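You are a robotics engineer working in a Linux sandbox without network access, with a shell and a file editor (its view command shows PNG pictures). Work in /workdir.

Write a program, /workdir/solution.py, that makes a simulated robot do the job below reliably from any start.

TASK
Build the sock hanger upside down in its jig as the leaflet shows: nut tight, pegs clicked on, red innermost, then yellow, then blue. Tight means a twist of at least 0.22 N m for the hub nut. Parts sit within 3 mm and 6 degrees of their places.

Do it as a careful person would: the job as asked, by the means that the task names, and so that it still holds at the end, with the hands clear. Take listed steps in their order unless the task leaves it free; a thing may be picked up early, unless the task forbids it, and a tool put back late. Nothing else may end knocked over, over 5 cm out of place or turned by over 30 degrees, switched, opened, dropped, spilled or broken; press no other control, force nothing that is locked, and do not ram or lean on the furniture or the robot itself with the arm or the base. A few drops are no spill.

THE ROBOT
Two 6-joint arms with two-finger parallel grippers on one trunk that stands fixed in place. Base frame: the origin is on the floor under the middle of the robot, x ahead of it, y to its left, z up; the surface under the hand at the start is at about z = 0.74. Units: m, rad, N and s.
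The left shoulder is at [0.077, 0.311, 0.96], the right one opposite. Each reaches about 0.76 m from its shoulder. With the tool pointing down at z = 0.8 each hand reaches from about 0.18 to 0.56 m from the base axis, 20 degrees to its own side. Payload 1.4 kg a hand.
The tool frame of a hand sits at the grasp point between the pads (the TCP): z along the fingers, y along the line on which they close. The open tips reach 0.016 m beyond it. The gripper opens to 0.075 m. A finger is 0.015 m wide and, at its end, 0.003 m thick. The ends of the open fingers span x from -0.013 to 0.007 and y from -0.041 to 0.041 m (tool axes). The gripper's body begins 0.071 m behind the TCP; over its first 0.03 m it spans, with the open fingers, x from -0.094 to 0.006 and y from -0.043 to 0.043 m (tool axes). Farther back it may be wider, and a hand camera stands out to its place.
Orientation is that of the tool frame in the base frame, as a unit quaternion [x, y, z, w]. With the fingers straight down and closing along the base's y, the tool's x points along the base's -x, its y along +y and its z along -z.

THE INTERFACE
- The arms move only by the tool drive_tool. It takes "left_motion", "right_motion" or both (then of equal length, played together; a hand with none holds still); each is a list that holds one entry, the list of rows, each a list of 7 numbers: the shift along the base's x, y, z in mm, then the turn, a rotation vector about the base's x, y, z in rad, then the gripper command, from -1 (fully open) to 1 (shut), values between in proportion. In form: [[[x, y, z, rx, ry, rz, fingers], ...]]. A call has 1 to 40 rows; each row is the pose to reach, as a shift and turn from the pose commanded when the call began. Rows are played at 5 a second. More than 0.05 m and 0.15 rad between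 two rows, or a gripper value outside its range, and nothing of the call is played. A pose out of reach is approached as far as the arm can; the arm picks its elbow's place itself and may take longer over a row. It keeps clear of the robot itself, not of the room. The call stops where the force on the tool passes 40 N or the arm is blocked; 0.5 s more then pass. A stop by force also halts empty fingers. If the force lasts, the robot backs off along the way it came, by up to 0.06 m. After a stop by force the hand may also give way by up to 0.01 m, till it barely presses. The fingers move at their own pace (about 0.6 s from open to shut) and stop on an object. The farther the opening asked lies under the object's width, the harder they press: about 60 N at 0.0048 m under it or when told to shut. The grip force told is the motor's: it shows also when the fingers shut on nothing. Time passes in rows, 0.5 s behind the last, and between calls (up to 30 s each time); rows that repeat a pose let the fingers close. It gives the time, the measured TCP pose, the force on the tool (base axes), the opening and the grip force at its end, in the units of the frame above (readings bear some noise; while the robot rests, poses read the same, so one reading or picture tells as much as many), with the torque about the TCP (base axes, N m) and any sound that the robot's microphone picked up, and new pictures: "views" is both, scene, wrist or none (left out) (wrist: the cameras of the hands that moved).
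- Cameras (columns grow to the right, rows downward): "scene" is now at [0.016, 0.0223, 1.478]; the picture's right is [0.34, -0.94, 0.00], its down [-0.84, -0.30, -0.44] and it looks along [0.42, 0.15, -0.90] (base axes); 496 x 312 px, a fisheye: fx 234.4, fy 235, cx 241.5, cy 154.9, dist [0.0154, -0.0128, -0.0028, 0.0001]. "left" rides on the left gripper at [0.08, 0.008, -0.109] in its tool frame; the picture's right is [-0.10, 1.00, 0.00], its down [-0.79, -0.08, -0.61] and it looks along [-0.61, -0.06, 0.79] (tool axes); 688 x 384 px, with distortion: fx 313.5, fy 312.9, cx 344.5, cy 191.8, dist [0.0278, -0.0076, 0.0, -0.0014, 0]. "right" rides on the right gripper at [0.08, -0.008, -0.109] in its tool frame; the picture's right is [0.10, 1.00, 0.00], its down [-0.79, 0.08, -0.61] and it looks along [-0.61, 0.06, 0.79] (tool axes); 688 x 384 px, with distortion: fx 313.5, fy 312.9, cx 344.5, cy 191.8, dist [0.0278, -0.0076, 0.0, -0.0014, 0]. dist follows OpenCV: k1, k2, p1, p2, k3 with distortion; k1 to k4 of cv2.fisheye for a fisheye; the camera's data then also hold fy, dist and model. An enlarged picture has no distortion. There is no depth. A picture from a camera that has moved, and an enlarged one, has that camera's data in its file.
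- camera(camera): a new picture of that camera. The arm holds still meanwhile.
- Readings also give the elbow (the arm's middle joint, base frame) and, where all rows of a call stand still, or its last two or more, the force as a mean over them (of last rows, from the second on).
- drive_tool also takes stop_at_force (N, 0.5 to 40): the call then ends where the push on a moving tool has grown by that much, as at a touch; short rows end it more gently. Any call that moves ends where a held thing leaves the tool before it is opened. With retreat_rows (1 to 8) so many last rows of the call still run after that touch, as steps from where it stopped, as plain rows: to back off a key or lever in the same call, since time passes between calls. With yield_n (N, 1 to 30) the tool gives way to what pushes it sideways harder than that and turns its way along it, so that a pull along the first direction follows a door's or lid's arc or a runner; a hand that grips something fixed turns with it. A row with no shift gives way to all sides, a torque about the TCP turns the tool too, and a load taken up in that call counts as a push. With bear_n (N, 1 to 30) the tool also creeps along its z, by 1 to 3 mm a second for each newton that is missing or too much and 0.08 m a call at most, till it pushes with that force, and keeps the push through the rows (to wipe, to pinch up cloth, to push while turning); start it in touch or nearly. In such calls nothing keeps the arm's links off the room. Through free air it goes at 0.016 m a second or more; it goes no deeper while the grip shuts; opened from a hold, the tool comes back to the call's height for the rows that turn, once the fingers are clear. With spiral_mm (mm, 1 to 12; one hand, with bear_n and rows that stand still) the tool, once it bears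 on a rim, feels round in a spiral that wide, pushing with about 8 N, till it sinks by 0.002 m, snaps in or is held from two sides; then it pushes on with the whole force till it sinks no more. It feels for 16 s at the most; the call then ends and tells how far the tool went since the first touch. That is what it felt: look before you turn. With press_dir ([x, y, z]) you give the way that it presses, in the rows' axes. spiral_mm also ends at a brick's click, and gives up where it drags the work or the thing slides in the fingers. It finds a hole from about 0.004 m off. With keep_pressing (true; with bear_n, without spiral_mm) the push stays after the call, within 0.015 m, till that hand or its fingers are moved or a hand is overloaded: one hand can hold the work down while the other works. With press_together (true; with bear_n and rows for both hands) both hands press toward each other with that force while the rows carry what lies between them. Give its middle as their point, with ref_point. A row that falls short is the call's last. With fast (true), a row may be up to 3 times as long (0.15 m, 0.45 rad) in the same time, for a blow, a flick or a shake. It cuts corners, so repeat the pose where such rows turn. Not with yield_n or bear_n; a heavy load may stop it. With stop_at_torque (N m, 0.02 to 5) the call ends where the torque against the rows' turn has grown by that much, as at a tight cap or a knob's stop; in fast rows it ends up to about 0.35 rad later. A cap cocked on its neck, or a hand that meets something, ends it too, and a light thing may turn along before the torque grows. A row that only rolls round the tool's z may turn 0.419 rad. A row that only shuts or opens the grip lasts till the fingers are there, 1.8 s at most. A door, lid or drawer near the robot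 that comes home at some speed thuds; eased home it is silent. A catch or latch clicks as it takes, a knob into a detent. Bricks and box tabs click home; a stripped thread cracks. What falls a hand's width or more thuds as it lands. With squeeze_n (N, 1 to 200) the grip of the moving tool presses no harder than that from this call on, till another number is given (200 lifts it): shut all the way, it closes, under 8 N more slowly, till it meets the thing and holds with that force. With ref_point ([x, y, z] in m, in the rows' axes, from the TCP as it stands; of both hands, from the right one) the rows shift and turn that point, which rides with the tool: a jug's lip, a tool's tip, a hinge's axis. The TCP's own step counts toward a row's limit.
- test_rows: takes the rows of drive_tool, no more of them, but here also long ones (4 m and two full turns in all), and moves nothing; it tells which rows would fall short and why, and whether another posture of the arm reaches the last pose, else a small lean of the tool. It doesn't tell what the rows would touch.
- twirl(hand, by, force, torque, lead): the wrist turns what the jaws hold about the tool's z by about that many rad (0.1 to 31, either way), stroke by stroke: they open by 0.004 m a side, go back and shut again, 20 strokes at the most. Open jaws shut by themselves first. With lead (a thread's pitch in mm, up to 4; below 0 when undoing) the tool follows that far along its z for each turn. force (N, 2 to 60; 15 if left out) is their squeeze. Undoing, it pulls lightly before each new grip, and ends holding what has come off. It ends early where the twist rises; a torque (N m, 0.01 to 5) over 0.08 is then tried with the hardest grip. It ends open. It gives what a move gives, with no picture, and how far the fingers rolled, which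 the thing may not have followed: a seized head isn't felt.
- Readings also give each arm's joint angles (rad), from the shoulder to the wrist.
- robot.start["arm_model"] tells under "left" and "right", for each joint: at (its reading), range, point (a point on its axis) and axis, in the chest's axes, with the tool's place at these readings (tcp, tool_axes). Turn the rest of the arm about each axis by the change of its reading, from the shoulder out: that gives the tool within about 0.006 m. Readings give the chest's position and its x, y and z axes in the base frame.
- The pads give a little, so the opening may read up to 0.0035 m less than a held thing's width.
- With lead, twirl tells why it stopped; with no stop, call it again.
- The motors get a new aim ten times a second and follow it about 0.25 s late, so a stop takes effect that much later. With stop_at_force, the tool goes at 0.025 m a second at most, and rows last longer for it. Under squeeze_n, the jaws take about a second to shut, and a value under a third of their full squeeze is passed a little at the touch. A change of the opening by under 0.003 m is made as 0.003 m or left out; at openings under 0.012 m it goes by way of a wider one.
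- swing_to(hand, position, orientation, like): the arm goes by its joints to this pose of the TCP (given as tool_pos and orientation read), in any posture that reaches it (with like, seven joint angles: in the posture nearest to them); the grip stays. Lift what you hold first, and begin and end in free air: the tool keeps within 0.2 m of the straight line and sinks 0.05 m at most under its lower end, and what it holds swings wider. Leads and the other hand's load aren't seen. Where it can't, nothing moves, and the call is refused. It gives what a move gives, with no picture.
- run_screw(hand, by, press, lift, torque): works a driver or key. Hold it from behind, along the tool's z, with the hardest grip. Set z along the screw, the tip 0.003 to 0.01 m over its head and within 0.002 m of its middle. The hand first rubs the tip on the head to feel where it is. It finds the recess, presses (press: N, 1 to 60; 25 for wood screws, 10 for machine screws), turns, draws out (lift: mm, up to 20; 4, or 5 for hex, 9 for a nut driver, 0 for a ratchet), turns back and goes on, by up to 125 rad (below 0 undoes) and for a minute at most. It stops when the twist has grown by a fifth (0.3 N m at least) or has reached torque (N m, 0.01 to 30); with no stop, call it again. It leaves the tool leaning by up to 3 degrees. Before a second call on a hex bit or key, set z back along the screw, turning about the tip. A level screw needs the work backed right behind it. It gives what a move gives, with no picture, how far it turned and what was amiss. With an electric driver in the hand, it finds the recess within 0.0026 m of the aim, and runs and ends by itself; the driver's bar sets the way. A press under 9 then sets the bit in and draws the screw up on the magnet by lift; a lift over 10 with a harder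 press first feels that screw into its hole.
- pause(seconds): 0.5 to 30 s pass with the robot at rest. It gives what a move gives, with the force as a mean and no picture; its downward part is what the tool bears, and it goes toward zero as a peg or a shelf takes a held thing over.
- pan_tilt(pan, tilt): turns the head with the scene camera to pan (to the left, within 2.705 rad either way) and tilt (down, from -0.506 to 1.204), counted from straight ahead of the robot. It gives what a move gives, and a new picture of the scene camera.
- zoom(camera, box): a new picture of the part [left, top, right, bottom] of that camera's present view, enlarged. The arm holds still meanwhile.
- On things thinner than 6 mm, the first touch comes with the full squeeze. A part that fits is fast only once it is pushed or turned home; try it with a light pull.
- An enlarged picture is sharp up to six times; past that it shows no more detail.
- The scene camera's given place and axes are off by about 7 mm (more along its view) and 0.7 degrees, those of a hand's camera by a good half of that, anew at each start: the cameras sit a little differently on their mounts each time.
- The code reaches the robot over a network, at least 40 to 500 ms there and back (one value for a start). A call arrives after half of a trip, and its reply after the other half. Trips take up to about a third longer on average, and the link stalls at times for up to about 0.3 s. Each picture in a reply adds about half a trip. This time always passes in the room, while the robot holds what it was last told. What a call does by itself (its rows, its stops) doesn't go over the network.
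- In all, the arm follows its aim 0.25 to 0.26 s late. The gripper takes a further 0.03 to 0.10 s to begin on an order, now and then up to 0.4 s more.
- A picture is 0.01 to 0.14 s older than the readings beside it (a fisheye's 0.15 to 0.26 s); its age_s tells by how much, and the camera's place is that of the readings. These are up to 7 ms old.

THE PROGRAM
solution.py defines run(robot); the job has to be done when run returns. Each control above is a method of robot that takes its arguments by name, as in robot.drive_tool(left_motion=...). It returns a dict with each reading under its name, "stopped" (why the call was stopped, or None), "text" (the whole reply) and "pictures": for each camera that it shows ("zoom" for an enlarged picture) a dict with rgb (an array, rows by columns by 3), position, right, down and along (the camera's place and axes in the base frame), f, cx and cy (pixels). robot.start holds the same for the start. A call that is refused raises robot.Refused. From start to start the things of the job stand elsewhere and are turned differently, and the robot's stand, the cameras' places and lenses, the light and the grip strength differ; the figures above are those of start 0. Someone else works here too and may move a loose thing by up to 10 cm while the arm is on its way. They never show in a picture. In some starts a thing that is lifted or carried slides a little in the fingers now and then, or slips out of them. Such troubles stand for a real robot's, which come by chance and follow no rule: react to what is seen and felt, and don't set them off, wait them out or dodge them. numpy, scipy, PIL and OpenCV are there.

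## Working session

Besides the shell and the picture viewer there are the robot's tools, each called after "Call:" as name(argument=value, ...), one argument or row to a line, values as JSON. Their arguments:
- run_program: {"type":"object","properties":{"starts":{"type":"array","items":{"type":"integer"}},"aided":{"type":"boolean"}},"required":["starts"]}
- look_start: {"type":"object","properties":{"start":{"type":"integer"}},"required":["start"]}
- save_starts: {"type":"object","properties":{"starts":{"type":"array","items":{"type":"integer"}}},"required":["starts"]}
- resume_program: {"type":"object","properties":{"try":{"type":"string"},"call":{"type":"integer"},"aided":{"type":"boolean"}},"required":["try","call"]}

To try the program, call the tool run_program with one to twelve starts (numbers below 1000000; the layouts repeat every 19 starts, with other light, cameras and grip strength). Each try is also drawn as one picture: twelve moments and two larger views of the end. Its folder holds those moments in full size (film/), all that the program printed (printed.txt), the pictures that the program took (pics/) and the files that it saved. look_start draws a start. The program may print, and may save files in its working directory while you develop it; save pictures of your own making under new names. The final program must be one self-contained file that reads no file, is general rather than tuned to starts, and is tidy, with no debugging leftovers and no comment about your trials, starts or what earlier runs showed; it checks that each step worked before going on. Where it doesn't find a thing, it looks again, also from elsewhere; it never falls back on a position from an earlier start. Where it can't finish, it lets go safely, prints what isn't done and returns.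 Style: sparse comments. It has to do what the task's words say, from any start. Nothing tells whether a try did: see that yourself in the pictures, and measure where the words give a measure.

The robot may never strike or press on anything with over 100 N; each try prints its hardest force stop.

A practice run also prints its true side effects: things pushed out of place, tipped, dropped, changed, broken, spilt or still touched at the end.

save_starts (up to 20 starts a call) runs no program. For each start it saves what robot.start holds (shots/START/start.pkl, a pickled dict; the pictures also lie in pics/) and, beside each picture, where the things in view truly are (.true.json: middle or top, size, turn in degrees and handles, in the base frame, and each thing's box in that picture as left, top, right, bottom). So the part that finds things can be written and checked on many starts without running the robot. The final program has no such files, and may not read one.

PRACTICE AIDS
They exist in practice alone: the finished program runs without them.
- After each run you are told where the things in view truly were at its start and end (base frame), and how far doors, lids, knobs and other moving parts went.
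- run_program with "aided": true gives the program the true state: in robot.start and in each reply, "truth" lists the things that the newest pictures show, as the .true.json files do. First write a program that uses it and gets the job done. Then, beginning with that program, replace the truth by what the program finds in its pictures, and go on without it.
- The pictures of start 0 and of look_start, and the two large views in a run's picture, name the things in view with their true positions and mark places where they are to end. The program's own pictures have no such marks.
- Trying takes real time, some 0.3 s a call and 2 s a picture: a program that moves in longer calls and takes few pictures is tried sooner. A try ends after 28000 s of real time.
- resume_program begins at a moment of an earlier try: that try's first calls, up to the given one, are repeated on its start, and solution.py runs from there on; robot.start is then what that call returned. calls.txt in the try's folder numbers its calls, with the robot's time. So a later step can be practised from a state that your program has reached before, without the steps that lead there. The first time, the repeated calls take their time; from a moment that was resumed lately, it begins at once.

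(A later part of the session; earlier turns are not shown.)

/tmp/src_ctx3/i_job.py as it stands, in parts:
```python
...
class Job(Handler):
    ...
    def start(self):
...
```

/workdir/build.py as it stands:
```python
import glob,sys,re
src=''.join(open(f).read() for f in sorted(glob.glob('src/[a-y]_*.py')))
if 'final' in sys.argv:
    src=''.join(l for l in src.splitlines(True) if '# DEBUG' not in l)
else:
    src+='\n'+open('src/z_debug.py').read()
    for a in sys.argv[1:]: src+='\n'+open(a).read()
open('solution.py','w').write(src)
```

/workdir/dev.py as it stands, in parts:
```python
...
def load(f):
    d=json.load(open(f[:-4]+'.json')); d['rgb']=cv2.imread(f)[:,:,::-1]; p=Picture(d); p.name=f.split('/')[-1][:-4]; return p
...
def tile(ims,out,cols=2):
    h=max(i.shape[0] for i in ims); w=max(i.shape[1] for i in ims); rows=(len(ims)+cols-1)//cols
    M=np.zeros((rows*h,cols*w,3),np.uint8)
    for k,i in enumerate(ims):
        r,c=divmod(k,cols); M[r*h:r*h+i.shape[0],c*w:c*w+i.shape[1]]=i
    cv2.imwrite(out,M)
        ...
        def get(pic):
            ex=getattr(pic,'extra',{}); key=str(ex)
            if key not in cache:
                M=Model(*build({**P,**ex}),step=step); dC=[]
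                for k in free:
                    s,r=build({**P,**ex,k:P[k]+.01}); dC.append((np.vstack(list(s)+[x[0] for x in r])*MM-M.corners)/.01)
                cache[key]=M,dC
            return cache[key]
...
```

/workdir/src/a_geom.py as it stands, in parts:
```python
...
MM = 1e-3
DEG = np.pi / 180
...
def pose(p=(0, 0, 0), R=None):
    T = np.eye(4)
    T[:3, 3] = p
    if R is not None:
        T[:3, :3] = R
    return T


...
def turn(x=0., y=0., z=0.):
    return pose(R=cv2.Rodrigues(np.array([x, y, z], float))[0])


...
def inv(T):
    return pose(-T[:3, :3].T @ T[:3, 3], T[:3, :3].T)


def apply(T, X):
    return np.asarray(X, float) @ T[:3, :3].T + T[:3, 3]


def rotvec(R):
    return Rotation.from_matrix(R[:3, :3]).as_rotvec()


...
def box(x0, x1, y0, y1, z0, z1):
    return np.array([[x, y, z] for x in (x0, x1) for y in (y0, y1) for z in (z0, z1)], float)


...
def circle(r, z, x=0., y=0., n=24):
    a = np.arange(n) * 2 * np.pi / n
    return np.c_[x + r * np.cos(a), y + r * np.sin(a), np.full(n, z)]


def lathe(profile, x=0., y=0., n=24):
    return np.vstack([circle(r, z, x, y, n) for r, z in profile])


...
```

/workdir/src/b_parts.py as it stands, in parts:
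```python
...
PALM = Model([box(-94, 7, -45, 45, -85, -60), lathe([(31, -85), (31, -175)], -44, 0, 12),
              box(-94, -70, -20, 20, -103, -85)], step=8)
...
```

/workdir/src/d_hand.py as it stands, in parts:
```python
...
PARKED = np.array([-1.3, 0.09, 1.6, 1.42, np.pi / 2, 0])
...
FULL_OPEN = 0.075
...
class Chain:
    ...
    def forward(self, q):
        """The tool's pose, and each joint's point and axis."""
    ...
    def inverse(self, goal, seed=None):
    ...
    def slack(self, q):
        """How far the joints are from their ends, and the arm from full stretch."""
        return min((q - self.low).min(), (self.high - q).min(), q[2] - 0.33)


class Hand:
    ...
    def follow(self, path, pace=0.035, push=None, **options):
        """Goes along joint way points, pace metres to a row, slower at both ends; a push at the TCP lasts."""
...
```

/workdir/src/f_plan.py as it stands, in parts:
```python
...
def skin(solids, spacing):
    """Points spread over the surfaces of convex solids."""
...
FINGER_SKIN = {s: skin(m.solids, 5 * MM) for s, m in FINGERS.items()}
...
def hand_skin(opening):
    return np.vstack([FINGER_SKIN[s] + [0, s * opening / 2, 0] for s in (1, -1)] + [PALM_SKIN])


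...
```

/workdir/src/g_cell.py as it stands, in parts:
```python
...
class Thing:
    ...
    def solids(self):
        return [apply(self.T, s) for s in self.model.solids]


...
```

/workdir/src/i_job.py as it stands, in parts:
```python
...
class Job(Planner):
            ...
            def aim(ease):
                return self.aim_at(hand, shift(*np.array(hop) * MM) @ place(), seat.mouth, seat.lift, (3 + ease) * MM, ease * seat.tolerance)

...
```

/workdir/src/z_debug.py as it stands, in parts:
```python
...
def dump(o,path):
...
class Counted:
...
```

View /workdir/start0/pics/000_scene.png

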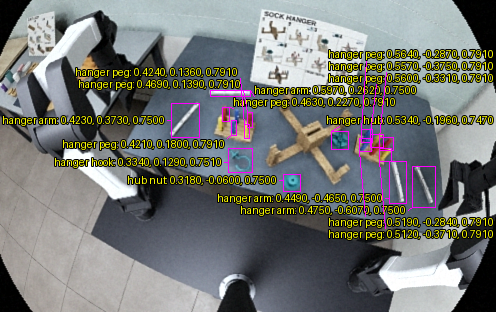

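```bash
cd /workdir && cat dev.py; cat lay19.py; ls t; ls shots/18 shots/18/pics; python3 - <<'E'
import json,glob
for n in range(19):
    seen={}
    for f in glob.glob(f'shots/{n}/**/*.true.json',recursive=True):
        d=json.load(open(f)); d=d['things'] if isinstance(d,dict) else d
        for t in d:
            c=t.get('centre') or t.get('middle')
            seen[(t['name'],tuple(c))]=t
    print(n,[(k[0].split()[-1],[round(x) if abs(x)>5 else round(x*1000) for x in k[1][:2]]) for k in seen if 'peg' not in k[0] and (k[1][0]<0.3 or 5<k[1][0]<300)])
E
```

```text
import json,glob,pickle,sys,time
import os
os.environ.setdefault('OPENBLAS_NUM_THREADS','1')
for _f in sorted(glob.glob('/workdir/src/[a-y]_*.py')): exec(compile(open(_f).read(),_f,'exec'))
np.set_printoptions(precision=4, suppress=True, linewidth=170)
log=print
def show(*a): pass
def mmdeg(v): return np.round(np.array(v)/np.repeat([MM,DEG],3),2)
def load(f):
    d=json.load(open(f[:-4]+'.json')); d['rgb']=cv2.imread(f)[:,:,::-1]; p=Picture(d); p.name=f.split('/')[-1][:-4]; return p
def visible(pic,model,T,others=()):
    eye=inv(T)[:3,3]; i=model.outline(eye)
    Xc=apply(T,model.X[i]); uv=pic.project(Xc)
    ok=pic.holds(uv,3)&(Xc[:,2]>.02); i=i[ok]
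    if len(i): i=i[~model.hides(eye,model.X[i])]
    for m,To in others:
        if len(i): i=i[~m.hides(inv(To)[:3,3],apply(inv(To)@T,model.X[i]))]
    return i
def draw(pic,items,scale=1,col=(0,0,255)):
    im=cv2.resize(pic.rgb[:,:,::-1],None,fx=scale,fy=scale,interpolation=cv2.INTER_CUBIC).copy()
    for k,(m,T) in enumerate(items):
        i=visible(pic,m,T,[x for j,x in enumerate(items) if j!=k])
        if not len(i): continue
        d=m.tangent[i]*m.length[i,None]*.3
        a=(pic.project(apply(T,m.X[i]-d))+.5)*scale-.5; b=(pic.project(apply(T,m.X[i]+d))+.5)*scale-.5
        for p,q in zip(a,b): cv2.line(im,tuple((p*16).astype(int)),tuple((q*16).astype(int)),col,1,cv2.LINE_AA,4)
    cv2.putText(im,getattr(pic,'name',''),(3,14),0,.45,(0,255,255),1)
    return im
def tile(ims,out,cols=2):
    h=max(i.shape[0] for i in ims); w=max(i.shape[1] for i in ims); rows=(len(ims)+cols-1)//cols
    M=np.zeros((rows*h,cols*w,3),np.uint8)
    for k,i in enumerate(ims):
        r,c=divmod(k,cols); M[r*h:r*h+i.shape[0],c*w:c*w+i.shape[1]]=i
    cv2.imwrite(out,M)
def shapefit(build,P,free,groups,reaches=(12,8,6,4,3,3,3),prior=3.0,mask=None,step=2.5,verbose=True,anchor=None):
    """groups: list of [T_model_in_cam,[pics]]"""
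    P=dict(P); P0=dict(P); G0=anchor and [g[2] for g in groups]
    for reach in reaches:
        cache={}
        def get(pic):
            ex=getattr(pic,'extra',{}); key=str(ex)
            if key not in cache:
                M=Model(*build({**P,**ex}),step=step); dC=[]
                for k in free:
                    s,r=build({**P,**ex,k:P[k]+.01}); dC.append((np.vstack(list(s)+[x[0] for x in r])*MM-M.corners)/.01)
                cache[key]=M,dC
            return cache[key]
        n=len(free); N=n+6*len(groups); Js=[];rs=[];ws=[];gs=[]
        for g,(T,pics,*_) in enumerate(groups):
            for pic in pics:
                M,dC=get(pic); i=visible(pic,M,T)
                if getattr(pic,'sil',0) and len(i): i=silhouette(pic,M,T,i)
                if len(i)<5: continue
                X=M.X[i]; uv=pic.project(apply(T,X))
                tn=pic.project(apply(T,X+1e-4*M.tangent[i]))-uv; fs=np.linalg.norm(tn,axis=1)/1e-4
                nr=unit(tn)[:,::-1]*[-1,1]
                rr=max(3,int(reach*min(1,pic.f[0]/700)**.5))
                off,w=pic.nearest_edges(uv,nr,rr)
                w=w*np.minimum(1,fs*M.length[i]/6)
                if mask is not None: w=w*mask(pic,uv)
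                G=np.stack([((pic.project(apply(T,X+1e-5*e))-uv)*nr).sum(1)/1e-5 for e in np.eye(3)],1)
                J=np.zeros((len(i),N)); a,b,t=[x[i] for x in M.ends]
                for k in range(n): J[:,k]=(G*(dC[k][a]*(1-t[:,None])+dC[k][b]*t[:,None])).sum(1)
                J[:,n+6*g:n+6*g+3]=G; J[:,n+6*g+3:n+6*g+6]=np.cross(X,G)
                Js.append(J);rs.append(off);ws.append(w);gs.append(np.full(len(i),g))
        J=np.vstack(Js);r=np.concatenate(rs);w=np.concatenate(ws);gs=np.concatenate(gs)
        lam=np.r_[np.full(n,1/prior**2),np.tile([1/.01**2]*3+[1/.1**2]*3,len(groups))]*4
        x0=np.r_[[P0[k]-P[k] for k in free],np.zeros(N-n)]; x=np.zeros(N)
        if anchor:
            lam[n:]=np.tile([1/anchor[0]**2]*3+[1/anchor[1]**2]*3,len(groups))*4; x0[n:]=np.concatenate([untwist(inv(g[0])@T0) for g,T0 in zip(groups,G0)])
        for it in range(6):
            e=r-J@x; W=w/(1+(e/(reach/4 if it<3 else reach/6))**2)
            A=(J.T*W)@J+np.diag(lam); x=np.linalg.solve(A,(J.T*W)@r+lam*x0)
        for k,v in zip(free,x): P[k]+=v
        for g in range(len(groups)): groups[g][0]=groups[g][0]@twist(x[n+6*g:n+6*g+6])
    e=r-J@x; sd=np.sqrt(np.diag(np.linalg.inv(A)))
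    if verbose:
        print(' '.join(f'{k}={P[k]:.2f}({sd[j]:.2f})' for j,k in enumerate(free)))
        print('fit',[round(float((w*(np.abs(e)<1))[gs==g].sum()/w[gs==g].sum()),2) for g in range(len(groups))],'med',np.median(np.abs(e[w>.5])))
    return P
def align(pic,M,T,score,span=60):
    """2-D shift of the filled silhouette against a score image; returns the turned pose"""
    S=np.zeros((pic.h,pic.w),np.uint8)
    for s in M.solids:
        X=apply(T,s)
        if X[:,2].min()>.02: cv2.fillConvexPoly(S,cv2.convexHull(pic.project(X).astype(np.int32)),1)
    r=cv2.matchTemplate(cv2.copyMakeBorder(score.astype(np.float32),span,span,span,span,0),S.astype(np.float32),cv2.TM_CCORR)
    d=np.array(cv2.minMaxLoc(r)[3])-span
    c=np.argwhere(S)[:,::-1].mean(0); a,b=unit(pic.rays([c,c+d]))
    return turn(*np.cross(a,b))@T
def notdark(pic,uv):
    d=cv2.dilate(cv2.morphologyEx((cv2.blur(pic.rgb,(3,3)).max(2)<72).astype(np.uint8)&(np.ptp(cv2.blur(pic.rgb,(3,3)),axis=2)<14),cv2.MORPH_OPEN,np.ones((7,7),np.uint8)),np.ones((9,9),np.uint8))
    return 1-d[uv[:,1].astype(int),uv[:,0].astype(int)]

def silhouette(pic,M,T,i):
    eye=inv(T)[:3,3]; X=M.X[i]; s=unit(np.cross(M.tangent[i],X-eye))*.5*MM
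    far=lambda Y: eye+(Y-eye)*3
    return i[M.hides(eye,far(X+s),0)!=M.hides(eye,far(X-s),0)]
def offline(d):
    n=int(d.split('start')[1])%19
    class R: start=pickle.load(open(f'/workdir/shots/{n}/start.pkl','rb'))
    c=Job(R); pics=[load(f) for f in sorted(glob.glob(d+'/pics/*zoom.png'))]; pics=[p for p in pics if p.h==496][:4]
    if os.path.exists(d+'/survey.pkl'):
        sv=pickle.load(open(d+'/survey.pkl','rb')); c.things=[Thing(KINDS[k],T) for k,T in sv['things']]; c.jig=c.things[0]; c.board=sv['board']
    for h in c.hands: h.q=PARKED.copy(); h.aim=h.q.copy()
    return c,pics
from dev import *
L={}
for n in range(19):
    p=load(f'shots/{n}/pics/000_scene.png'); tr=json.load(open(f'shots/{n}/pics/000_scene.true.json'))['things']
    s=Survey([p],p.told); foot=s.board(); f=s.find({'jig':1})
    if not f: print(n,'nojig',[(round(o[0],2)) for o in s.options]); f=[(None,max(s.options,key=lambda o:o[0])[1])]
    J=Body(JIG,f[0][1],spread(50,50,.1,.05,.05,10)); s.bodies=[]; s.register(J); s.explain(J.parts,J.T)
    racks=s.find({'rack':2})
    L[n]=dict(jig=J.T,foot=foot,racks=[(T,[s.peg_colour(T@P) for P in RACK_PLACES]) for k,T in racks],truth=tr)
    print(n,J.T[:2,3].round(3),round(yaw_of(J.T)/DEG),round(J.match,2),len(racks),None if foot is None else foot[:,:2].ravel().round(2),[sum('peg' not in t['name'] for t in tr)],file=sys.stderr)
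pickle.dump(L,open('lay19.pkl','wb'))
r.py
t1.py
t2.py
t3.py
shots/18:
pics
start.pkl

shots/18/pics:
000_left.json
000_left.png
000_left.true.json
000_right.json
000_right.png
000_right.true.json
000_scene.json
000_scene.png
000_scene.true.json
0 []
1 []
2 [('hook', [210, 95]), ('hub', [269, -81]), ('arm', [214, -301])]
3 []
4 []
5 [('hook', [251, 53]), ('hub', [242, -150])]
6 [('hook', [236, 100]), ('arm', [278, -286]), ('nut', [250, -18])]
7 [('hook', [274, 83]), ('hub', [260, -266]), ('nut', [284, -497])]
8 []
9 [('arm', [299, 400])]
10 [('hub', [286, -154]), ('arm', [295, 461]), ('arm', [199, -488]), ('nut', [299, -251])]
11 [('hook', [272, 231]), ('hub', [268, -206]), ('nut', [277, 6])]
12 [('hook', [222, 147])]
13 [('arm', [214, -291])]
14 [('arm', [271, -14])]
15 []
16 [('hook', [262, 139]), ('hub', [253, -94]), ('arm', [236, -490]), ('nut', [230, -339])]
17 [('hook', [262, 189]), ('hub', [254, -75]), ('arm', [268, 385])]
18 [('arm', [296, 299])]
```

```bash
cd /workdir && grep -h -B3 -A3 "robot's body" runs/028_start{21,39,32}/log.txt | cut -c1-330 | head -70
```

```text
[36/12] MOUNT hook left from [206.84 107.27] to [368.46 -71.37] costs 1.1 0.8 at [ 0.   -5.   29.66] tilt 30
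[38/12]   look [ 2.7   1.67  1.52 -0.15  0.22  1.08] 0.67/68 0.77/315 0 [-0.17  0.32 -0.    0.02  0.   -0.02]
[40/13]   look [-0.9  -1.15  0.86 -0.07 -0.25 -0.27] 0.67/83 0.76/268 0 [ 0.58 -0.37  0.04  0.03 -0.01  0.03]
[41/14]     TEXT drive_tool ["left hand out of reach, approached as far as the arm can: row 7 (row 7: the arm would meet the robot's body; short by 0.005 m and 0.0 rad)"]
[41/14] STOP None ["left hand out of reach, approached as far as the arm can: row 7 (row 7: the arm would meet the robot's body; short by 0.005 m and 0.0 rad)"]
[42/14] TROUBLE Lost the left arm was stopped on its way
[42/14] SAVED 42 call 42 sim 103.7 real 152 cpu 19
[50/14]   confirm rack 1.07 [-0.12 -0.    0.01 -0.01 -0.03  0.  ]
--
[76/22] SAVED 76 call 76 sim 180.6 real 261 cpu 26
[76/22] MOUNT hub right from [263.11 -85.66] to [367.61 -71.62] costs 1.2 0.2 at [-1.06  1.06 21.4 ] tilt 8
[81/22]   look [-1.7  -1.69 -0.    0.48  0.38  0.33] 0.73/205 0.74/485 0 [ 0.25 -0.07 -0.02  0.   -0.    0.17]
[82/23]     TEXT drive_tool ["right hand out of reach, approached as far as the arm can: row 5 (row 5: the arm would meet the robot's body; short by 0.005 m and 0.0 rad)"]
[82/23] STOP None ["right hand out of reach, approached as far as the arm can: row 5 (row 5: the arm would meet the robot's body; short by 0.005 m and 0.0 rad)"]
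[83/23] TROUBLE Lost the right arm was stopped on its way
[83/23] SAVED 83 call 83 sim 205.1 real 286 cpu 27
[90/23]   confirm rack 1.07 [-0.11  0.01  0.01 -0.01 -0.02  0.  ]
--
[96/25] MOUNT hub right from [219.65 -48.91] to [367.61 -71.62] costs 2.0 0.1 at [-5.75  5.75 18.13] tilt 45
[102/25]   look [-1.57  0.16 -1.31  0.22 -0.13 -0.4 ] 0.75/163 0.74/432 0 [ 0.41 -0.44 -0.01  0.01  0.    0.18]
[104/26]   look [ 0.4  -0.68 -0.52  0.09 -0.01  0.19] 0.77/224 0.85/170 0 [ 0.06 -0.11 -0.05  0.01  0.01 -0.13]
[105/27]     TEXT drive_tool ["right hand out of reach, approached as far as the arm can: row 3 (row 3: the arm would meet the robot's body; short by 0.009 m and 0.017 rad)"]
[105/27] STOP None ["right hand out of reach, approached as far as the arm can: row 3 (row 3: the arm would meet the robot's body; short by 0.009 m and 0.017 rad)"]
[106/27] TROUBLE Lost the right arm was stopped on its way
[106/27] SAVED 106 call 106 sim 271.1 real 357 cpu 31
[113/27]   confirm rack 1.07 [-0.11 -0.01  0.   -0.01 -0.03  0.  ]
--
[113/27] MOUNT hub right from [220.12 -49.47] to [367.61 -71.62] costs 2.5 0.1 at [-5.75  5.75 18.13] tilt 45
[117/27]   look [-0.55  0.39 -0.5   0.13 -0.01 -0.16] 0.77/164 0.74/429 0 [-0.16  0.24 -0.01  0.   -0.    0.16]
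[119/28]   look [ 0.89 -0.57 -0.65  0.04 -0.1   0.24] 0.77/228 0.86/170 0 [ 0.13  0.05 -0.11 -0.01 -0.01 -0.22]
[120/29]     TEXT drive_tool ["right hand out of reach, approached as far as the arm can: row 3 (row 3: the arm would meet the robot's body; short by 0.008 m and 0.0 rad)"]
[120/29] STOP None ["right hand out of reach, approached as far as the arm can: row 3 (row 3: the arm would meet the robot's body; short by 0.008 m and 0.0 rad)"]
[121/29] TROUBLE Lost the right arm was stopped on its way
[121/29] SAVED 121 call 121 sim 307.4 real 398 cpu 33
[128/29]   confirm rack 1.07 [-0.11  0.04  0.   -0.01 -0.03 -0.  ]
--
[128/29] MOUNT hub right from [220.09 -49.18] to [367.61 -71.62] costs 3.0 0.1 at [-5.75  5.75 18.13] tilt 45
[132/29]   look [-0.58  0.23 -0.38  0.08 -0.04 -0.16] 0.76/164 0.74/433 0 [-0.11 -0.07 -0.01  0.   -0.    0.3 ]
[134/30]   look [ 0.58 -0.4  -0.5   0.08 -0.05  0.15] 0.77/225 0.89/171 0 [ 0.01  0.22 -0.04  0.   -0.   -0.39]
[135/31]     TEXT drive_tool ["right hand out of reach, approached as far as the arm can: row 2 (row 2: the arm would meet the robot's body; short by 0.004 m and 0.0 rad)"]
[135/31] STOP None ["right hand out of reach, approached as far as the arm can: row 2 (row 2: the arm would meet the robot's body; short by 0.004 m and 0.0 rad)"]
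[136/31] TROUBLE Lost the right arm was stopped on its way
[136/31] SAVED 136 call 136 sim 343.5 real 431 cpu 36
[143/31]   confirm rack 1.07 [-0.09  0.02  0.01 -0.01 -0.03  0.  ]
--
[143/31] MOUNT hub right from [219.99 -49.03] to [367.61 -71.62] costs 3.5 0.1 at [-5.75  5.75 18.13] tilt 45
[147/31]   look [-0.81  0.46 -0.11  0.09  0.06 -0.22] 0.75/165 0.75/420 0 [-0.03 -0.11 -0.    0.01  0.    0.29]
[149/32]   look [ 0.56 -0.42 -0.5   0.06 -0.07  0.15] 0.78/227 0.86/171 0 [-0.02  0.13 -0.04 -0.    0.01 -0.21]
[150/33]     TEXT drive_tool ["right hand out of reach, approached as far as the arm can: row 2 (row 2: the arm would meet the robot's body; short by 0.004 m and 0.0 rad)"]
[150/33] STOP None ["right hand out of reach, approached as far as the arm can: row 2 (row 2: the arm would meet the robot's body; short by 0.004 m and 0.0 rad)"]
[151/33] TROUBLE Lost the right arm was stopped on its way
[151/33] SAVED 151 call 151 sim 379.5 real 465 cpu 38
[158/33]   confirm rack 1.07 [-0.11  0.02  0.01 -0.01 -0.03 -0.  ]
--
[158/33] MOUNT hub right from [219.94 -49.  ] to [367.61 -71.62] costs 4.0 0.1 at [-5.75  5.75 18.13] tilt 45
[162/33]   look [-0.83  0.28 -0.04  0.07  0.04 -0.19] 0.76/165 0.75/429 0 [-0.08 -0.07 -0.    0.01  0.    0.2 ]
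[164/34]   look [ 0.54 -0.4  -0.3   0.04 -0.05  0.14] 0.77/230 0.86/167 0 [ 0.18  0.04 -0.01 -0.    0.01 -0.03]
[165/35]     TEXT drive_tool ["right hand out of reach, approached as far as the arm can: row 2 (row 2: the arm would meet the robot's body; short by 0.003 m and 0.0 rad)"]
[165/35] STOP None ["right hand out of reach, approached as far as the arm can: row 2 (row 2: the arm would meet the robot's body; short by 0.003 m and 0.0 rad)"]
[166/35] TROUBLE Lost the right arm was stopped on its way
[166/35] SAVED 166 call 166 sim 415.6 real 496 cpu 40
[173/35]   confirm rack 1.07 [-0.09  0.02  0.01 -0.01 -0.03 -0.  ]
--
[173/35] MOUNT hub right from [220.05 -49.03] to [367.61 -71.62] costs 4.5 0.1 at [-5.75  5.75 18.13] tilt 45
[177/35]   look [-0.68  0.3   0.13  0.04  0.08 -0.17] 0.77/165 0.74/425 0 [-0.09 -0.11 -0.01  0.01 -0.    0.09]
[179/36]   look [ 0.51 -0.26 -0.28  0.04 -0.03  0.12] 0.79/229 0.86/170 0 [ 0.03  0.23 -0.05 -0.    0.   -0.23]
[180/37]     TEXT drive_tool ["right hand out of reach, approached as far as the arm can: row 2 (row 2: the arm would meet the robot's body; short by 0.004 m and 0.017 rad)"]
[180/37] STOP None ["right hand out of reach, approached as far as the arm can: row 2 (row 2: the arm would meet the robot's body; short by 0.004 m and 0.017 rad)"]
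[181/37] TROUBLE Lost the right arm was stopped on its way
[181/37] SAVED 181 call 181 sim 451.9 real 532 cpu 43
```

```bash
cd /workdir && cat > t/body.py <<'E'
def run(robot):
    robot=Counted(robot); job=Job(robot)
    for hand in job.hands: hand.follow([PARKED])
    hand=job.hands[0]; rng=np.random.default_rng(int(robot.start['left_tool_pos'][0]*1e4))
    home=pose((0.36,0.15,0.93))@turn(y=np.pi)
    hand.follow([hand.chain.inverse(home)])
    out=[]; t0=time.time()
    while time.time()-t0<420:
        R=turn(z=rng.uniform(0,2*np.pi))@turn(y=np.pi+rng.uniform(-55,55)*DEG)
        y,z=rng.uniform(-0.15,0.55),rng.choice([0.757,0.757,0.78,0.8,0.83])
        op=rng.choice([0.028,0.075])
        xs=0.36-0.006*np.arange(38)
        poses=[pose((x,y,z))@R for x in xs]
        q=hand.chain.inverse(poses[0])
        if q is None or hand.chain.slack(q)<0.05: continue
        if abs(q[5]-hand.aim[5])>2.6: continue
        T0=hand.chain.forward(hand.aim)[0]
        mid=hand.chain.forward((q+hand.aim)/2)[0]
        rows=[[*((T[:3,3]-T0[:3,3])/MM).tolist(),*rotvec(T@inv(T0)).tolist(),float(1-2*op/FULL_OPEN)] for T in [mid]+poses]
        t1=time.time()
        try: r=robot.r.test_rows(left_motion=[rows])
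        except robot.Refused as e:
            print('refused',e); continue
        if len(out)<4: print(time.time()-t1,r.keys(),r['text'][:900])
        out.append((R,y,z,op,xs,r['text']))
    pickle.dump(out,open('body.pkl','wb')); print(len(out))
E
python3 build.py t/body.py && echo ok
```

```text
ok
```

Call:
run_program(
  starts=[0,1],
)

```text
start 0: the program ran to its end; ended at 205 s after 889 calls; force stops 0; side effects: none; picture: runs/029_start0/film.png
truly, at the start (base frame, m): hanger hook middle [0.334, 0.129, 0.751], turned -25.0 degrees; hanger hub middle [0.534, -0.196, 0.747], turned -2.0 degrees; hanger arm middle [0.597, 0.262, 0.75], turned -72.0 degrees; hanger arm middle [0.449, -0.465, 0.75], turned 19.0 degrees; hanger arm middle [0.423, 0.373, 0.75], turned -12.0 degrees; hanger arm middle [0.475, -0.607, 0.75], turned 34.0 degrees; hub nut middle [0.318, -0.06, 0.75], turned 170.0 degrees; hanger peg middle [0.463, 0.227, 0.791], turned 4.0 degrees; hanger peg middle [0.56, -0.331, 0.791], turned -5.0 degrees; hanger peg middle [0.519, -0.284, 0.791], turned -5.0 degrees; hanger peg middle [0.469, 0.139, 0.791], turned 4.0 degrees; hanger peg middle [0.512, -0.371, 0.791], turned -5.0 degrees; hanger peg middle [0.421, 0.18, 0.791], turned 4.0 degrees; hanger peg middle [0.557, -0.375, 0.791], turned -5.0 degrees; hanger peg middle [0.424, 0.136, 0.791], turned 4.0 degrees; hanger peg middle [0.564, -0.287, 0.791], turned -5.0 degrees
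truly, at the end (base frame, m): hanger hook middle [0.334, 0.129, 0.751], turned -25.0 degrees; hanger hub middle [0.534, -0.196, 0.747], turned -2.0 degrees; hanger arm middle [0.597, 0.262, 0.75], turned -72.0 degrees; hanger arm middle [0.449, -0.465, 0.75], turned 19.0 degrees; hanger arm middle [0.423, 0.373, 0.75], turned -12.0 degrees; hanger arm middle [0.475, -0.607, 0.75], turned 34.0 degrees; hub nut middle [0.318, -0.06, 0.75], turned 170.0 degrees; hanger peg middle [0.463, 0.227, 0.791], turned 4.0 degrees; hanger peg middle [0.56, -0.331, 0.791], turned -5.0 degrees; hanger peg middle [0.519, -0.284, 0.791], turned -5.0 degrees; hanger peg middle [0.469, 0.139, 0.791], turned 4.0 degrees; hanger peg middle [0.512, -0.371, 0.791], turned -5.0 degrees; hanger peg middle [0.421, 0.18, 0.791], turned 4.0 degrees; hanger peg middle [0.557, -0.375, 0.791], turned -5.0 degrees; hanger peg middle [0.424, 0.136, 0.791], turned 4.0 degrees; hanger peg middle [0.564, -0.287, 0.791], turned -5.0 degrees
0.9013943672180176 dict_keys(['stopped', 'text', 'left hand would fall short', 'pictures']) left hand would fall short: row 13, 14, 15, 16, 17, 18, 19, 20, 21, 22, 23, 24, 25, 26, 27, 28, 29, 30, 31, 32, 33, 34, 35, 36, 37, 38, 39 (row 13: the arm would meet the robot's body; short by 0.006 m and 0.0 rad; no clear posture reaches the last pose from here)
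0.572439432144165 dict_keys(['stopped', 'text', 'left hand would fall short', 'pictures']) left hand would fall short: row 15, 16, 17, 18, 19, 20, 21, 22, 23, 24, 25, 26, 27, 28, 29, 30, 31, 32, 33, 34, 35, 36, 37, 38, 39 (row 15: the arm would meet the robot's body; short by 0.004 m and 0.0 rad; no clear posture reaches the last pose from here)
0.5307843685150146 dict_keys(['stopped', 'text', 'left hand would fall short', 'pictures']) left hand would fall short: row 23, 24, 25, 26, 27, 28, 29, 30, 31, 32, 33, 34, 35, 36, 37, 38, 39 (row 23: the arm would meet the robot's body; short by 0.008 m and 0.0 rad; no clear posture reaches the last pose from here)
0.4471251964569092 dict_keys(['stopped', 'text', 'left hand would fall short', 'pictures']) left hand would fall short: row 27, 28, 29, 30, 31, 32, 33, 34, 35, 36, 37, 38, 39 (row 27: the arm would meet the robot's body; short by 0.005 m and 0.0 rad; no clear posture reaches the last pose from here)
886

start 1: the program ran to its end; ended at 176 s after 999 calls; force stops 0; side effects: none; picture: runs/029_start1/film.png
truly, at the start (base frame, m): hanger hook middle [0.377, 0.252, 0.751], turned -27.0 degrees; hanger hub middle [0.39, -0.325, 0.747], turned -136.0 degrees; hanger arm middle [0.614, 0.408, 0.75], turned -27.0 degrees; hanger arm middle [0.473, -0.438, 0.75], turned -153.0 degrees; hanger arm middle [0.403, 0.532, 0.75], turned -68.0 degrees; hanger arm middle [0.309, -0.433, 0.75], turned 105.0 degrees; hub nut middle [0.3, -0.125, 0.75], turned -139.0 degrees; hanger peg middle [0.541, 0.271, 0.791], turned 33.0 degrees; hanger peg middle [0.524, -0.201, 0.791], turned -13.0 degrees; hanger peg middle [0.49, -0.148, 0.791], turned -13.0 degrees; hanger peg middle [0.59, 0.197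, 0.791], turned 33.0 degrees; hanger peg middle [0.471, -0.234, 0.791], turned -13.0 degrees; hanger peg middle [0.528, 0.209, 0.791], turned 33.0 degrees; hanger peg middle [0.515, -0.244, 0.791], turned -13.0 degrees; hanger peg middle [0.552, 0.172, 0.791], turned 33.0 degrees; hanger peg middle [0.534, -0.158, 0.791], turned -13.0 degrees
truly, at the end (base frame, m): hanger hook middle [0.377, 0.252, 0.751], turned -27.0 degrees; hanger hub middle [0.39, -0.325, 0.747], turned -136.0 degrees; hanger arm middle [0.614, 0.408, 0.75], turned -27.0 degrees; hanger arm middle [0.473, -0.438, 0.75], turned -153.0 degrees; hanger arm middle [0.403, 0.532, 0.75], turned -68.0 degrees; hanger arm middle [0.309, -0.433, 0.75], turned 105.0 degrees; hub nut middle [0.3, -0.125, 0.75], turned -139.0 degrees; hanger peg middle [0.541, 0.271, 0.791], turned 33.0 degrees; hanger peg middle [0.524, -0.201, 0.791], turned -13.0 degrees; hanger peg middle [0.49, -0.148, 0.791], turned -13.0 degrees; hanger peg middle [0.59, 0.197, 0.791], turned 33.0 degrees; hanger peg middle [0.471, -0.234, 0.791], turned -13.0 degrees; hanger peg middle [0.528, 0.209, 0.791], turned 33.0 degrees; hanger peg middle [0.515, -0.244, 0.791], turned -13.0 degrees; hanger peg middle [0.552, 0.172, 0.791], turned 33.0 degrees; hanger peg middle [0.534, -0.158, 0.791], turned -13.0 degrees
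0.877098798751831 dict_keys(['stopped', 'text', 'left hand would fall short', 'pictures']) left hand would fall short: row 31, 32, 33, 34, 35, 36, 37, 38, 39 (row 31: the arm would meet the robot's body; short by 0.005 m and 0.0 rad; no clear posture reaches the last pose from here)
0.4943869113922119 dict_keys(['stopped', 'text', 'left hand would fall short', 'pictures']) left hand would fall short: row 24, 25, 26, 27, 28, 29, 30, 31, 32, 33, 34, 35, 36, 37, 38, 39 (row 24: the arm would meet the robot's body; short by 0.005 m and 0.0 rad; no clear posture reaches the last pose from here)
0.6154816150665283 dict_keys(['stopped', 'text', 'left hand would fall short', 'pictures']) left hand would fall short: row 19, 20, 21, 22, 23, 24, 25, 26, 27, 28, 29, 30, 31, 32, 33, 34, 35, 36, 37, 38, 39 (row 19: the arm would meet the robot's body; short by 0.007 m and 0.0 rad; no clear posture reaches the last pose from here)
0.325789213180542 dict_keys(['stopped', 'text', 'left hand would fall short', 'pictures']) left hand would fall short: row 28, 29, 30, 31, 32, 33, 34, 35, 36, 37, 38, 39 (row 28: the arm would meet the robot's body; short by 0.006 m and 0.0 rad; no clear posture reaches the last pose from here)
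996
```

```bash
cd /workdir && cat > body.py <<'E'
from dev import *
import re
D=[]
for s in (0,1):
    for R,y,z,op,xs,text in pickle.load(open(f'runs/029_start{s}/body.pkl','rb')):
        m=re.search(r"\(row (\d+): the arm would meet the robot's body; short by ([\d.]+) m and ([\d.]+) rad",text)
        if not m: continue
        k=int(m[1])-2
        if k<1: continue
        x=xs[k]+min(float(m[2]),.009)
        D.append((pose((x,y,z))@R,op,float(m[3])))
print(len(D))
def boxdist(X,lo,hi): return np.linalg.norm(np.maximum(0,np.maximum(lo-X,X-hi)),axis=1)
if __name__=='__main__':
    rows=[]
    for T,op,rad in D:
        S=hand_skin(op); X=apply(T,S); d=boxdist(X,np.array([-.09,-.42,.86]),np.array([.157,.42,.872])); i=d.argmin()
        rows.append(np.r_[T[:3,3]*1000,op*1000,d[i]*1000,S[i]*1000,X[i]*1000,rad])
    rows=np.array(rows); np.set_printoptions(precision=0)
    print(np.percentile(rows[:,4],[0,5,25,50,75,90,95,99,100]))
    for lo in range(-150,550,50):
        r=rows[(rows[:,1]>=lo)&(rows[:,1]<lo+50)]
        if len(r): print(lo,len(r),np.percentile(r[:,4],[0,10,50,90,100]))
    print(rows[np.argsort(-rows[:,4])][:60:2])
E
python3 body.py
```

```text
1642
[ 0.  0.  4. 15. 25. 33. 38. 44. 56.]
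-150 73 [ 0.  0. 13. 28. 45.]
-100 108 [ 0.  0.  9. 25. 44.]
-50 119 [ 0.  0. 11. 32. 40.]
0 117 [ 0.  0. 13. 32. 44.]
50 128 [ 0.  0. 13. 30. 44.]
100 127 [ 0.  0. 11. 32. 47.]
150 118 [ 0.  0. 16. 30. 39.]
200 163 [ 0.  0. 19. 32. 44.]
250 144 [ 0.  0. 15. 35. 51.]
300 146 [ 0.  0. 18. 33. 51.]
350 154 [ 0.  0. 16. 37. 50.]
400 113 [ 0.  0. 19. 34. 56.]
450 102 [ 0.  5. 23. 39. 45.]
500 30 [ 0.  9. 26. 38. 48.]
[[ 208.  435.  800.   28.   56.    6.   32.  -36.  176.  460.  827.    0.]
 [ 214.  307.  830.   28.   51.    6.  -27.  -25.  208.  280.  855.    0.]
 [ 192.  396.  800.   28.   50.    6.  -33.  -40.  199.  357.  834.    0.]
 [ 319.  135.  757.   75.   47.   55.    5. -140.  187.  108.  824.    0.]
 [ 180.  506.  757.   75.   46.    7.  -45.  -85.  182.  440.  827.    0.]
 [ 164.  514.  757.   28.   45.  -23.  -36. -140.  198.  438.  878.    0.]
 [ 184.  495.  757.   28.   45.  -18.  -36.  -85.  178.  455.  842.    0.]
 [ 320.   50.  757.   75.   44.   55.    5. -140.  187.   45.  827.    0.]
 [ 293.   27.  757.   75.   44.   62.    8. -140.  188.  -59.  828.    0.]
 [ 222.   91.  757.   28.   44.  -44.   42. -202.  200.  278.  853.    0.]
 [ 236.  457.  757.   28.   44.  -44.  -42. -140.  165.  458.  892.    0.]
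 [ 198.  386.  780.   28.   43.    7.  -45.  -85.  196.  313.  842.    0.]
 [ 179.  495.  757.   75.   43.  -28.  -60.  -60.  174.  435.  823.    0.]
 [ 190.   23.  780.   75.   43.   66.   22.  -94.  195.   58.  892.    0.]
 [ 179.  311.  800.   75.   42.    6.   57.  -40.  192.  369.  836.    0.]
 [ 228.  349.  757.   75.   42.    7.   45.  -85.  182.  398.  827.    0.]
 [ 273.  299.  757.   28.   41.   74.   12. -140.  178.  191.  824.    0.]
 [ 225.  428.  780.   28.   41.    7.   45.  -63.  172.  448.  834.    0.]
 [ 211.  487.  757.   28.   41.  -44.  -42. -140.  187.  431.  897.    0.]
 [ 319.  343.  757.   75.   41.   62.    8. -140.  185.  332.  830.    0.]
 [ 193.  353.  780.   75.   41.   66.  -22.  -94.  192.  323.  893.    0.]
 [ 211.  108.  757.   75.   41.   79.   22.  -94.  197.  136.  878.    0.]
 [ 314.  114.  757.   75.   41.   74.   12. -140.  178.   69.  825.    0.]
 [ 210.  203.  780.   75.   40.    7.   45.  -85.  189.  279.  835.    0.]
 [ 250.  443.  757.   75.   40.  -44.   42. -140.  164.  458.  882.    0.]
 [ 291.  380.  780.   75.   40.   43.    8. -140.  190.  290.  837.    0.]
 [ 259.  471.  757.   28.   40.   62.    8. -140.  186.  360.  833.    0.]
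 [ 220.  378.  757.   28.   39.   96.   22.  -94.  193.  356.  888.    0.]
 [ 265.   16.  757.   75.   39.  -65.  -36. -140.  194.  -49.  883.    0.]
 [ 179.  175.  800.   28.   39.    6.  -33.  -43.  191.  141.  841.    0.]]
```

```bash
cd /workdir && cat > body2.py <<'E'
from body import *
from scipy.optimize import minimize
parts={'fing':None,'palm':skin(PALM.solids,8*MM),'cam':skin([box(66,96,-22,22,-126,-94)*MM],8*MM),'brk':skin([box(0,80,-14,14,-140,-112)*MM],8*MM),'wrist':skin([lathe([(42,-140),(42,-215)],-44,0,12)*MM],10*MM)}
ims=[]
for k,S in parts.items():
    im=np.zeros((300,300),np.float32); im2=np.zeros((300,300),np.float32)
    for T,op,rad in D:
        P=np.vstack([FINGER_SKIN[s]+[0,s*op/2,0] for s in (1,-1)]) if S is None else S
        X=apply(T,P); Y=X[np.abs(X[:,1])<.38]
        u=(Y[:,0]*1000).astype(int); v=(1020-Y[:,2]*1000).astype(int); ok=(u>=0)&(u<300)&(v>=0)&(v<300)
        im[v[ok],u[ok]]+=1
        Y=X[(X[:,2]>.85)&(X[:,2]<.875)]
        u=(Y[:,0]*1000).astype(int); v=(600-Y[:,1]*1000).astype(int); ok=(u>=0)&(u<300)&(v>=0)&(v<300)
        im2[v[ok],u[ok]]+=1
    a=np.vstack([im,im2]); a=cv2.cvtColor(np.clip((a>0)*90+a*20,0,255).astype(np.uint8),cv2.COLOR_GRAY2BGR)
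    cv2.rectangle(a,(0,148),(157,160),(0,0,255),1); cv2.rectangle(a,(0,480),(157,600),(0,0,255),1); cv2.putText(a,k,(3,14),0,.5,(0,255,255),1); ims.append(a)
tile(ims,'v/a.jpg',5)
E
python3 body2.py
```

```text
1642
```

View /workdir/v/a.jpg

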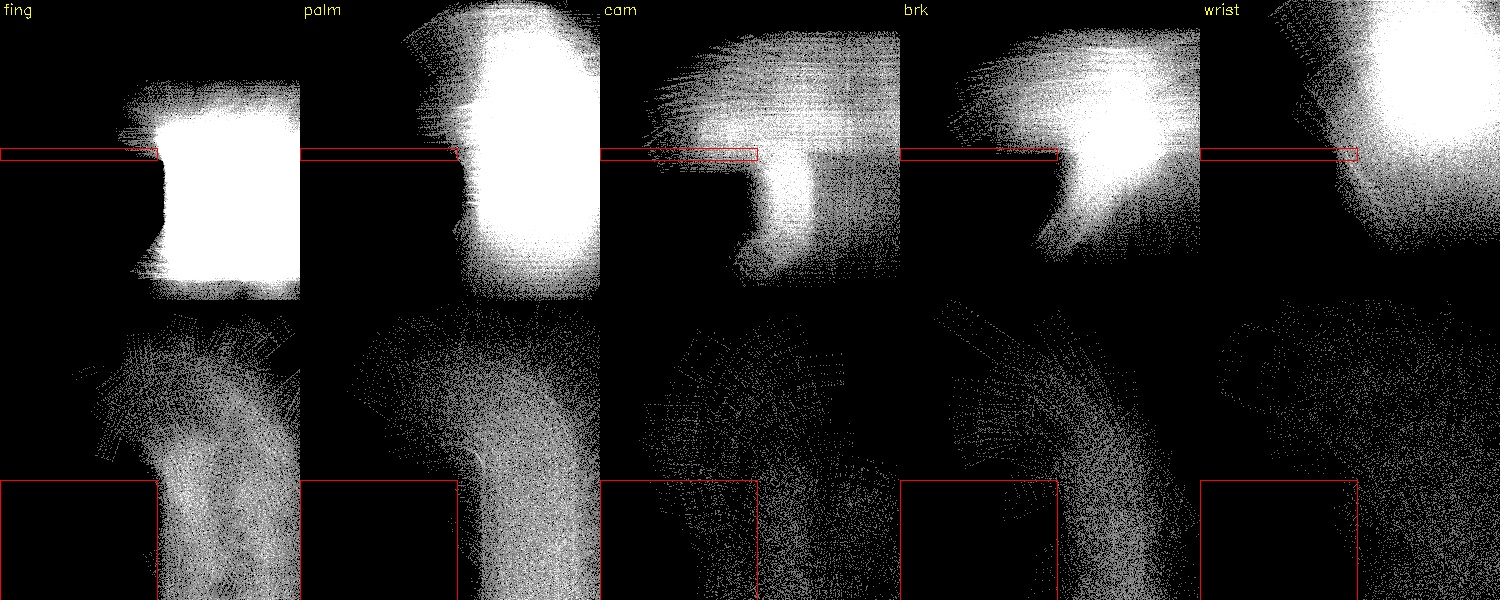

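```bash
cd /workdir && cat > body3.py <<'E'
from body import *
from scipy.optimize import least_squares
np.set_printoptions(precision=1)
F={op:np.vstack([FINGER_SKIN[s]+[0,s*op/2,0] for s in (1,-1)]) for op in (.028,.075)}
P1=skin(PALM.solids[:1],6*MM); P2=skin(PALM.solids[1:2],8*MM); P3=skin(PALM.solids[2:],6*MM)
CAM=skin([box(66,96,-22,22,-126,-94)*MM],8*MM); BRK=skin([box(0,80,-14,14,-140,-112)*MM],8*MM); WR=skin([lathe([(42,-140),(42,-215)],-44,0,12)*MM],10*MM)
def dists(p,sel=D):
    lo,hi=np.array([-.09,-p[1],p[2]]),np.array([p[0],p[1],p[3]])
    return np.array([[boxdist(apply(T,S),lo,hi).min() for S in (F[op],P1,P2,P3,CAM,BRK,WR)] for T,op,_ in sel])*1000
if __name__=='__main__':
  for p in [(.16,.45,.8,.86),(.15,.45,.8,.86),(.16,.45,.79,.86)]:
    d=dists(p); print(p)
    for k,n in enumerate('fing palm motor back cam brk wrist'.split()):
        print(' ',n,np.histogram(d[:,k],[-1,0.01,2,4,6,8,10,12,14,16,18,20,22,24,26,28,30])[0])
    print('  min',np.histogram(d.min(1),[-1,0.01,2,4,6,8,10,12,14,16,18,20,22,24,26,28,30,99])[0])
E
python3 body3.py
```

```text
1642
(0.16, 0.45, 0.8, 0.86)
  fing [ 47  22  90 332 102  53  22  41  34  54  39  57  83  82 120  82]
  palm [ 30  11  21  29  32  46  75  83  99 130 150 213 139  32  41  49]
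  motor [ 9 10  9 10 17 11 12  9  9  9 11 13 14 14 12 14]
  back [ 0  1  7 11  5  4  7  4  7  5  6  9  3  9 10 13]
  cam [214  38  57 131  37  25  49  21  24  23  14  23  20  22  18  22]
  brk [64 18 16 33 37 45 44 55 43 63 43 38 31 28 22 15]
  wrist [66  6  6 11  8  4 10  5  8  6  8 15  9  8 14 17]
  min [360  66 140 446 130  57  42  41  37  38  57 127  77  12   4   1   7]
(0.15, 0.45, 0.8, 0.86)
  fing [ 18  10   6  12   8  17  47  83 345  72  43  33  36  32  48  47]
  palm [ 16   1   3   7   7  12  18  18  29  40  51  81  84 104 124 163]
  motor [ 4  1  1  2  6  9  6  6 11 14 14 12 16 10  9  6]
  back [ 0  0  0  0  0  0  1  7 11  5  4  7  7  6  6  7]
  cam [111  38  38  41  43  31  40  56 125  37  30  30  20  16  15  14]
  brk [14  6 12  6 26 26 30 29 42 48 43 45 59 43 57 47]
  wrist [49 11  1  4  4  7  6  9  7 11  4  5  9  6  9 15]
  min [190  61  53  60  60  52  78 128 420  88  43  36  34  30  39  60 210]
(0.16, 0.45, 0.79, 0.86)
  fing [ 52  25 134 356  57  43  23  40  33  51  44  59  75  81 124  80]
  palm [ 40  12  17  24  34  49  76  83 100 130 149 210 138  33  42  51]
  motor [ 9 10  9 10 17 12 11  9  9  9 12 13 14 13 12 14]
  back [ 0  2  6 11  5  4  9  4  8  4  5  9  6 11 14 12]
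  cam [223  43  65 141  38  28  39  15  16  17  12  23  17  23  17  22]
  brk [69 16 17 30 38 45 43 54 43 63 43 38 32 27 22 16]
  wrist [66  6  6 11  8  4 10  5  8  6  8 15  9  8 14 17]
  min [375  66 188 462  73  49  37  38  35  36  61 126  73  11   4   1   7]
```

```bash
cd /workdir && cat > body4.py <<'E'
from body import *
g=np.stack(np.meshgrid(np.arange(-140,140,3),np.arange(-90,91,3),np.arange(-240,21,5),indexing='ij'),-1)*MM
lo,hi=np.array([-.09,-.45,.795]),np.array([.16,.45,.86])
cnt={op:np.zeros(g.shape[:3],np.int16) for op in (.028,.075)}
G=g.reshape(-1,3).astype(np.float32)
for T,op,rad in D:
    if rad>0.005: continue
    X=G@T[:3,:3].T.astype(np.float32)+T[:3,3].astype(np.float32)
    i=np.flatnonzero(X[:,0]<.167)
    cnt[op].reshape(-1)[i]+=boxdist(X[i],lo,hi)<.006
pickle.dump(cnt,open('carve.pkl','wb'))
S=hand_skin(.028); S=np.vstack([S,skin(PALM.solids + [s * MM for s in (box(66, 96, -22, 22, -126, -94), box(0, 80, -14, 14, -140, -112),lathe([(42, -140), (42, -215)], -44, 0, 12))], 4 * MM)])
ims=[]
for z in (-30,-50,-60,-70,-80,-90,-100,-110,-120,-135,-150,-170,-190,-210,-230):
    k=(z+240)//5; c=cnt[.028][:,:,k]+cnt[.075][:,:,k]
    im=cv2.cvtColor(cv2.resize(np.clip(c.T*50,0,255).astype(np.uint8),None,fx=3,fy=3,interpolation=0),cv2.COLOR_GRAY2BGR)
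    for p in S[np.abs(S[:,2]*1000-z)<3]*1000: cv2.circle(im,(int(p[0]+141),int(p[1]+91)),1,(0,0,255),-1)
    cv2.putText(im,str(z),(3,14),0,.5,(0,128,255),1); ims.append(im)
c=(cnt[.028]+cnt[.075])[:,30,:]
im=cv2.cvtColor(cv2.resize(np.clip(c.T*50,0,255).astype(np.uint8),None,fx=3,fy=5,interpolation=0),cv2.COLOR_GRAY2BGR)
for p in S[np.abs(S[:,1])<.003]*1000: cv2.circle(im,(int(p[0]+141),int(p[2]+242)),1,(0,0,255),-1)
ims.append(im[:240])
tile(ims,'v/a.jpg',4)
E
python3 body4.py
```

```text
1642
```

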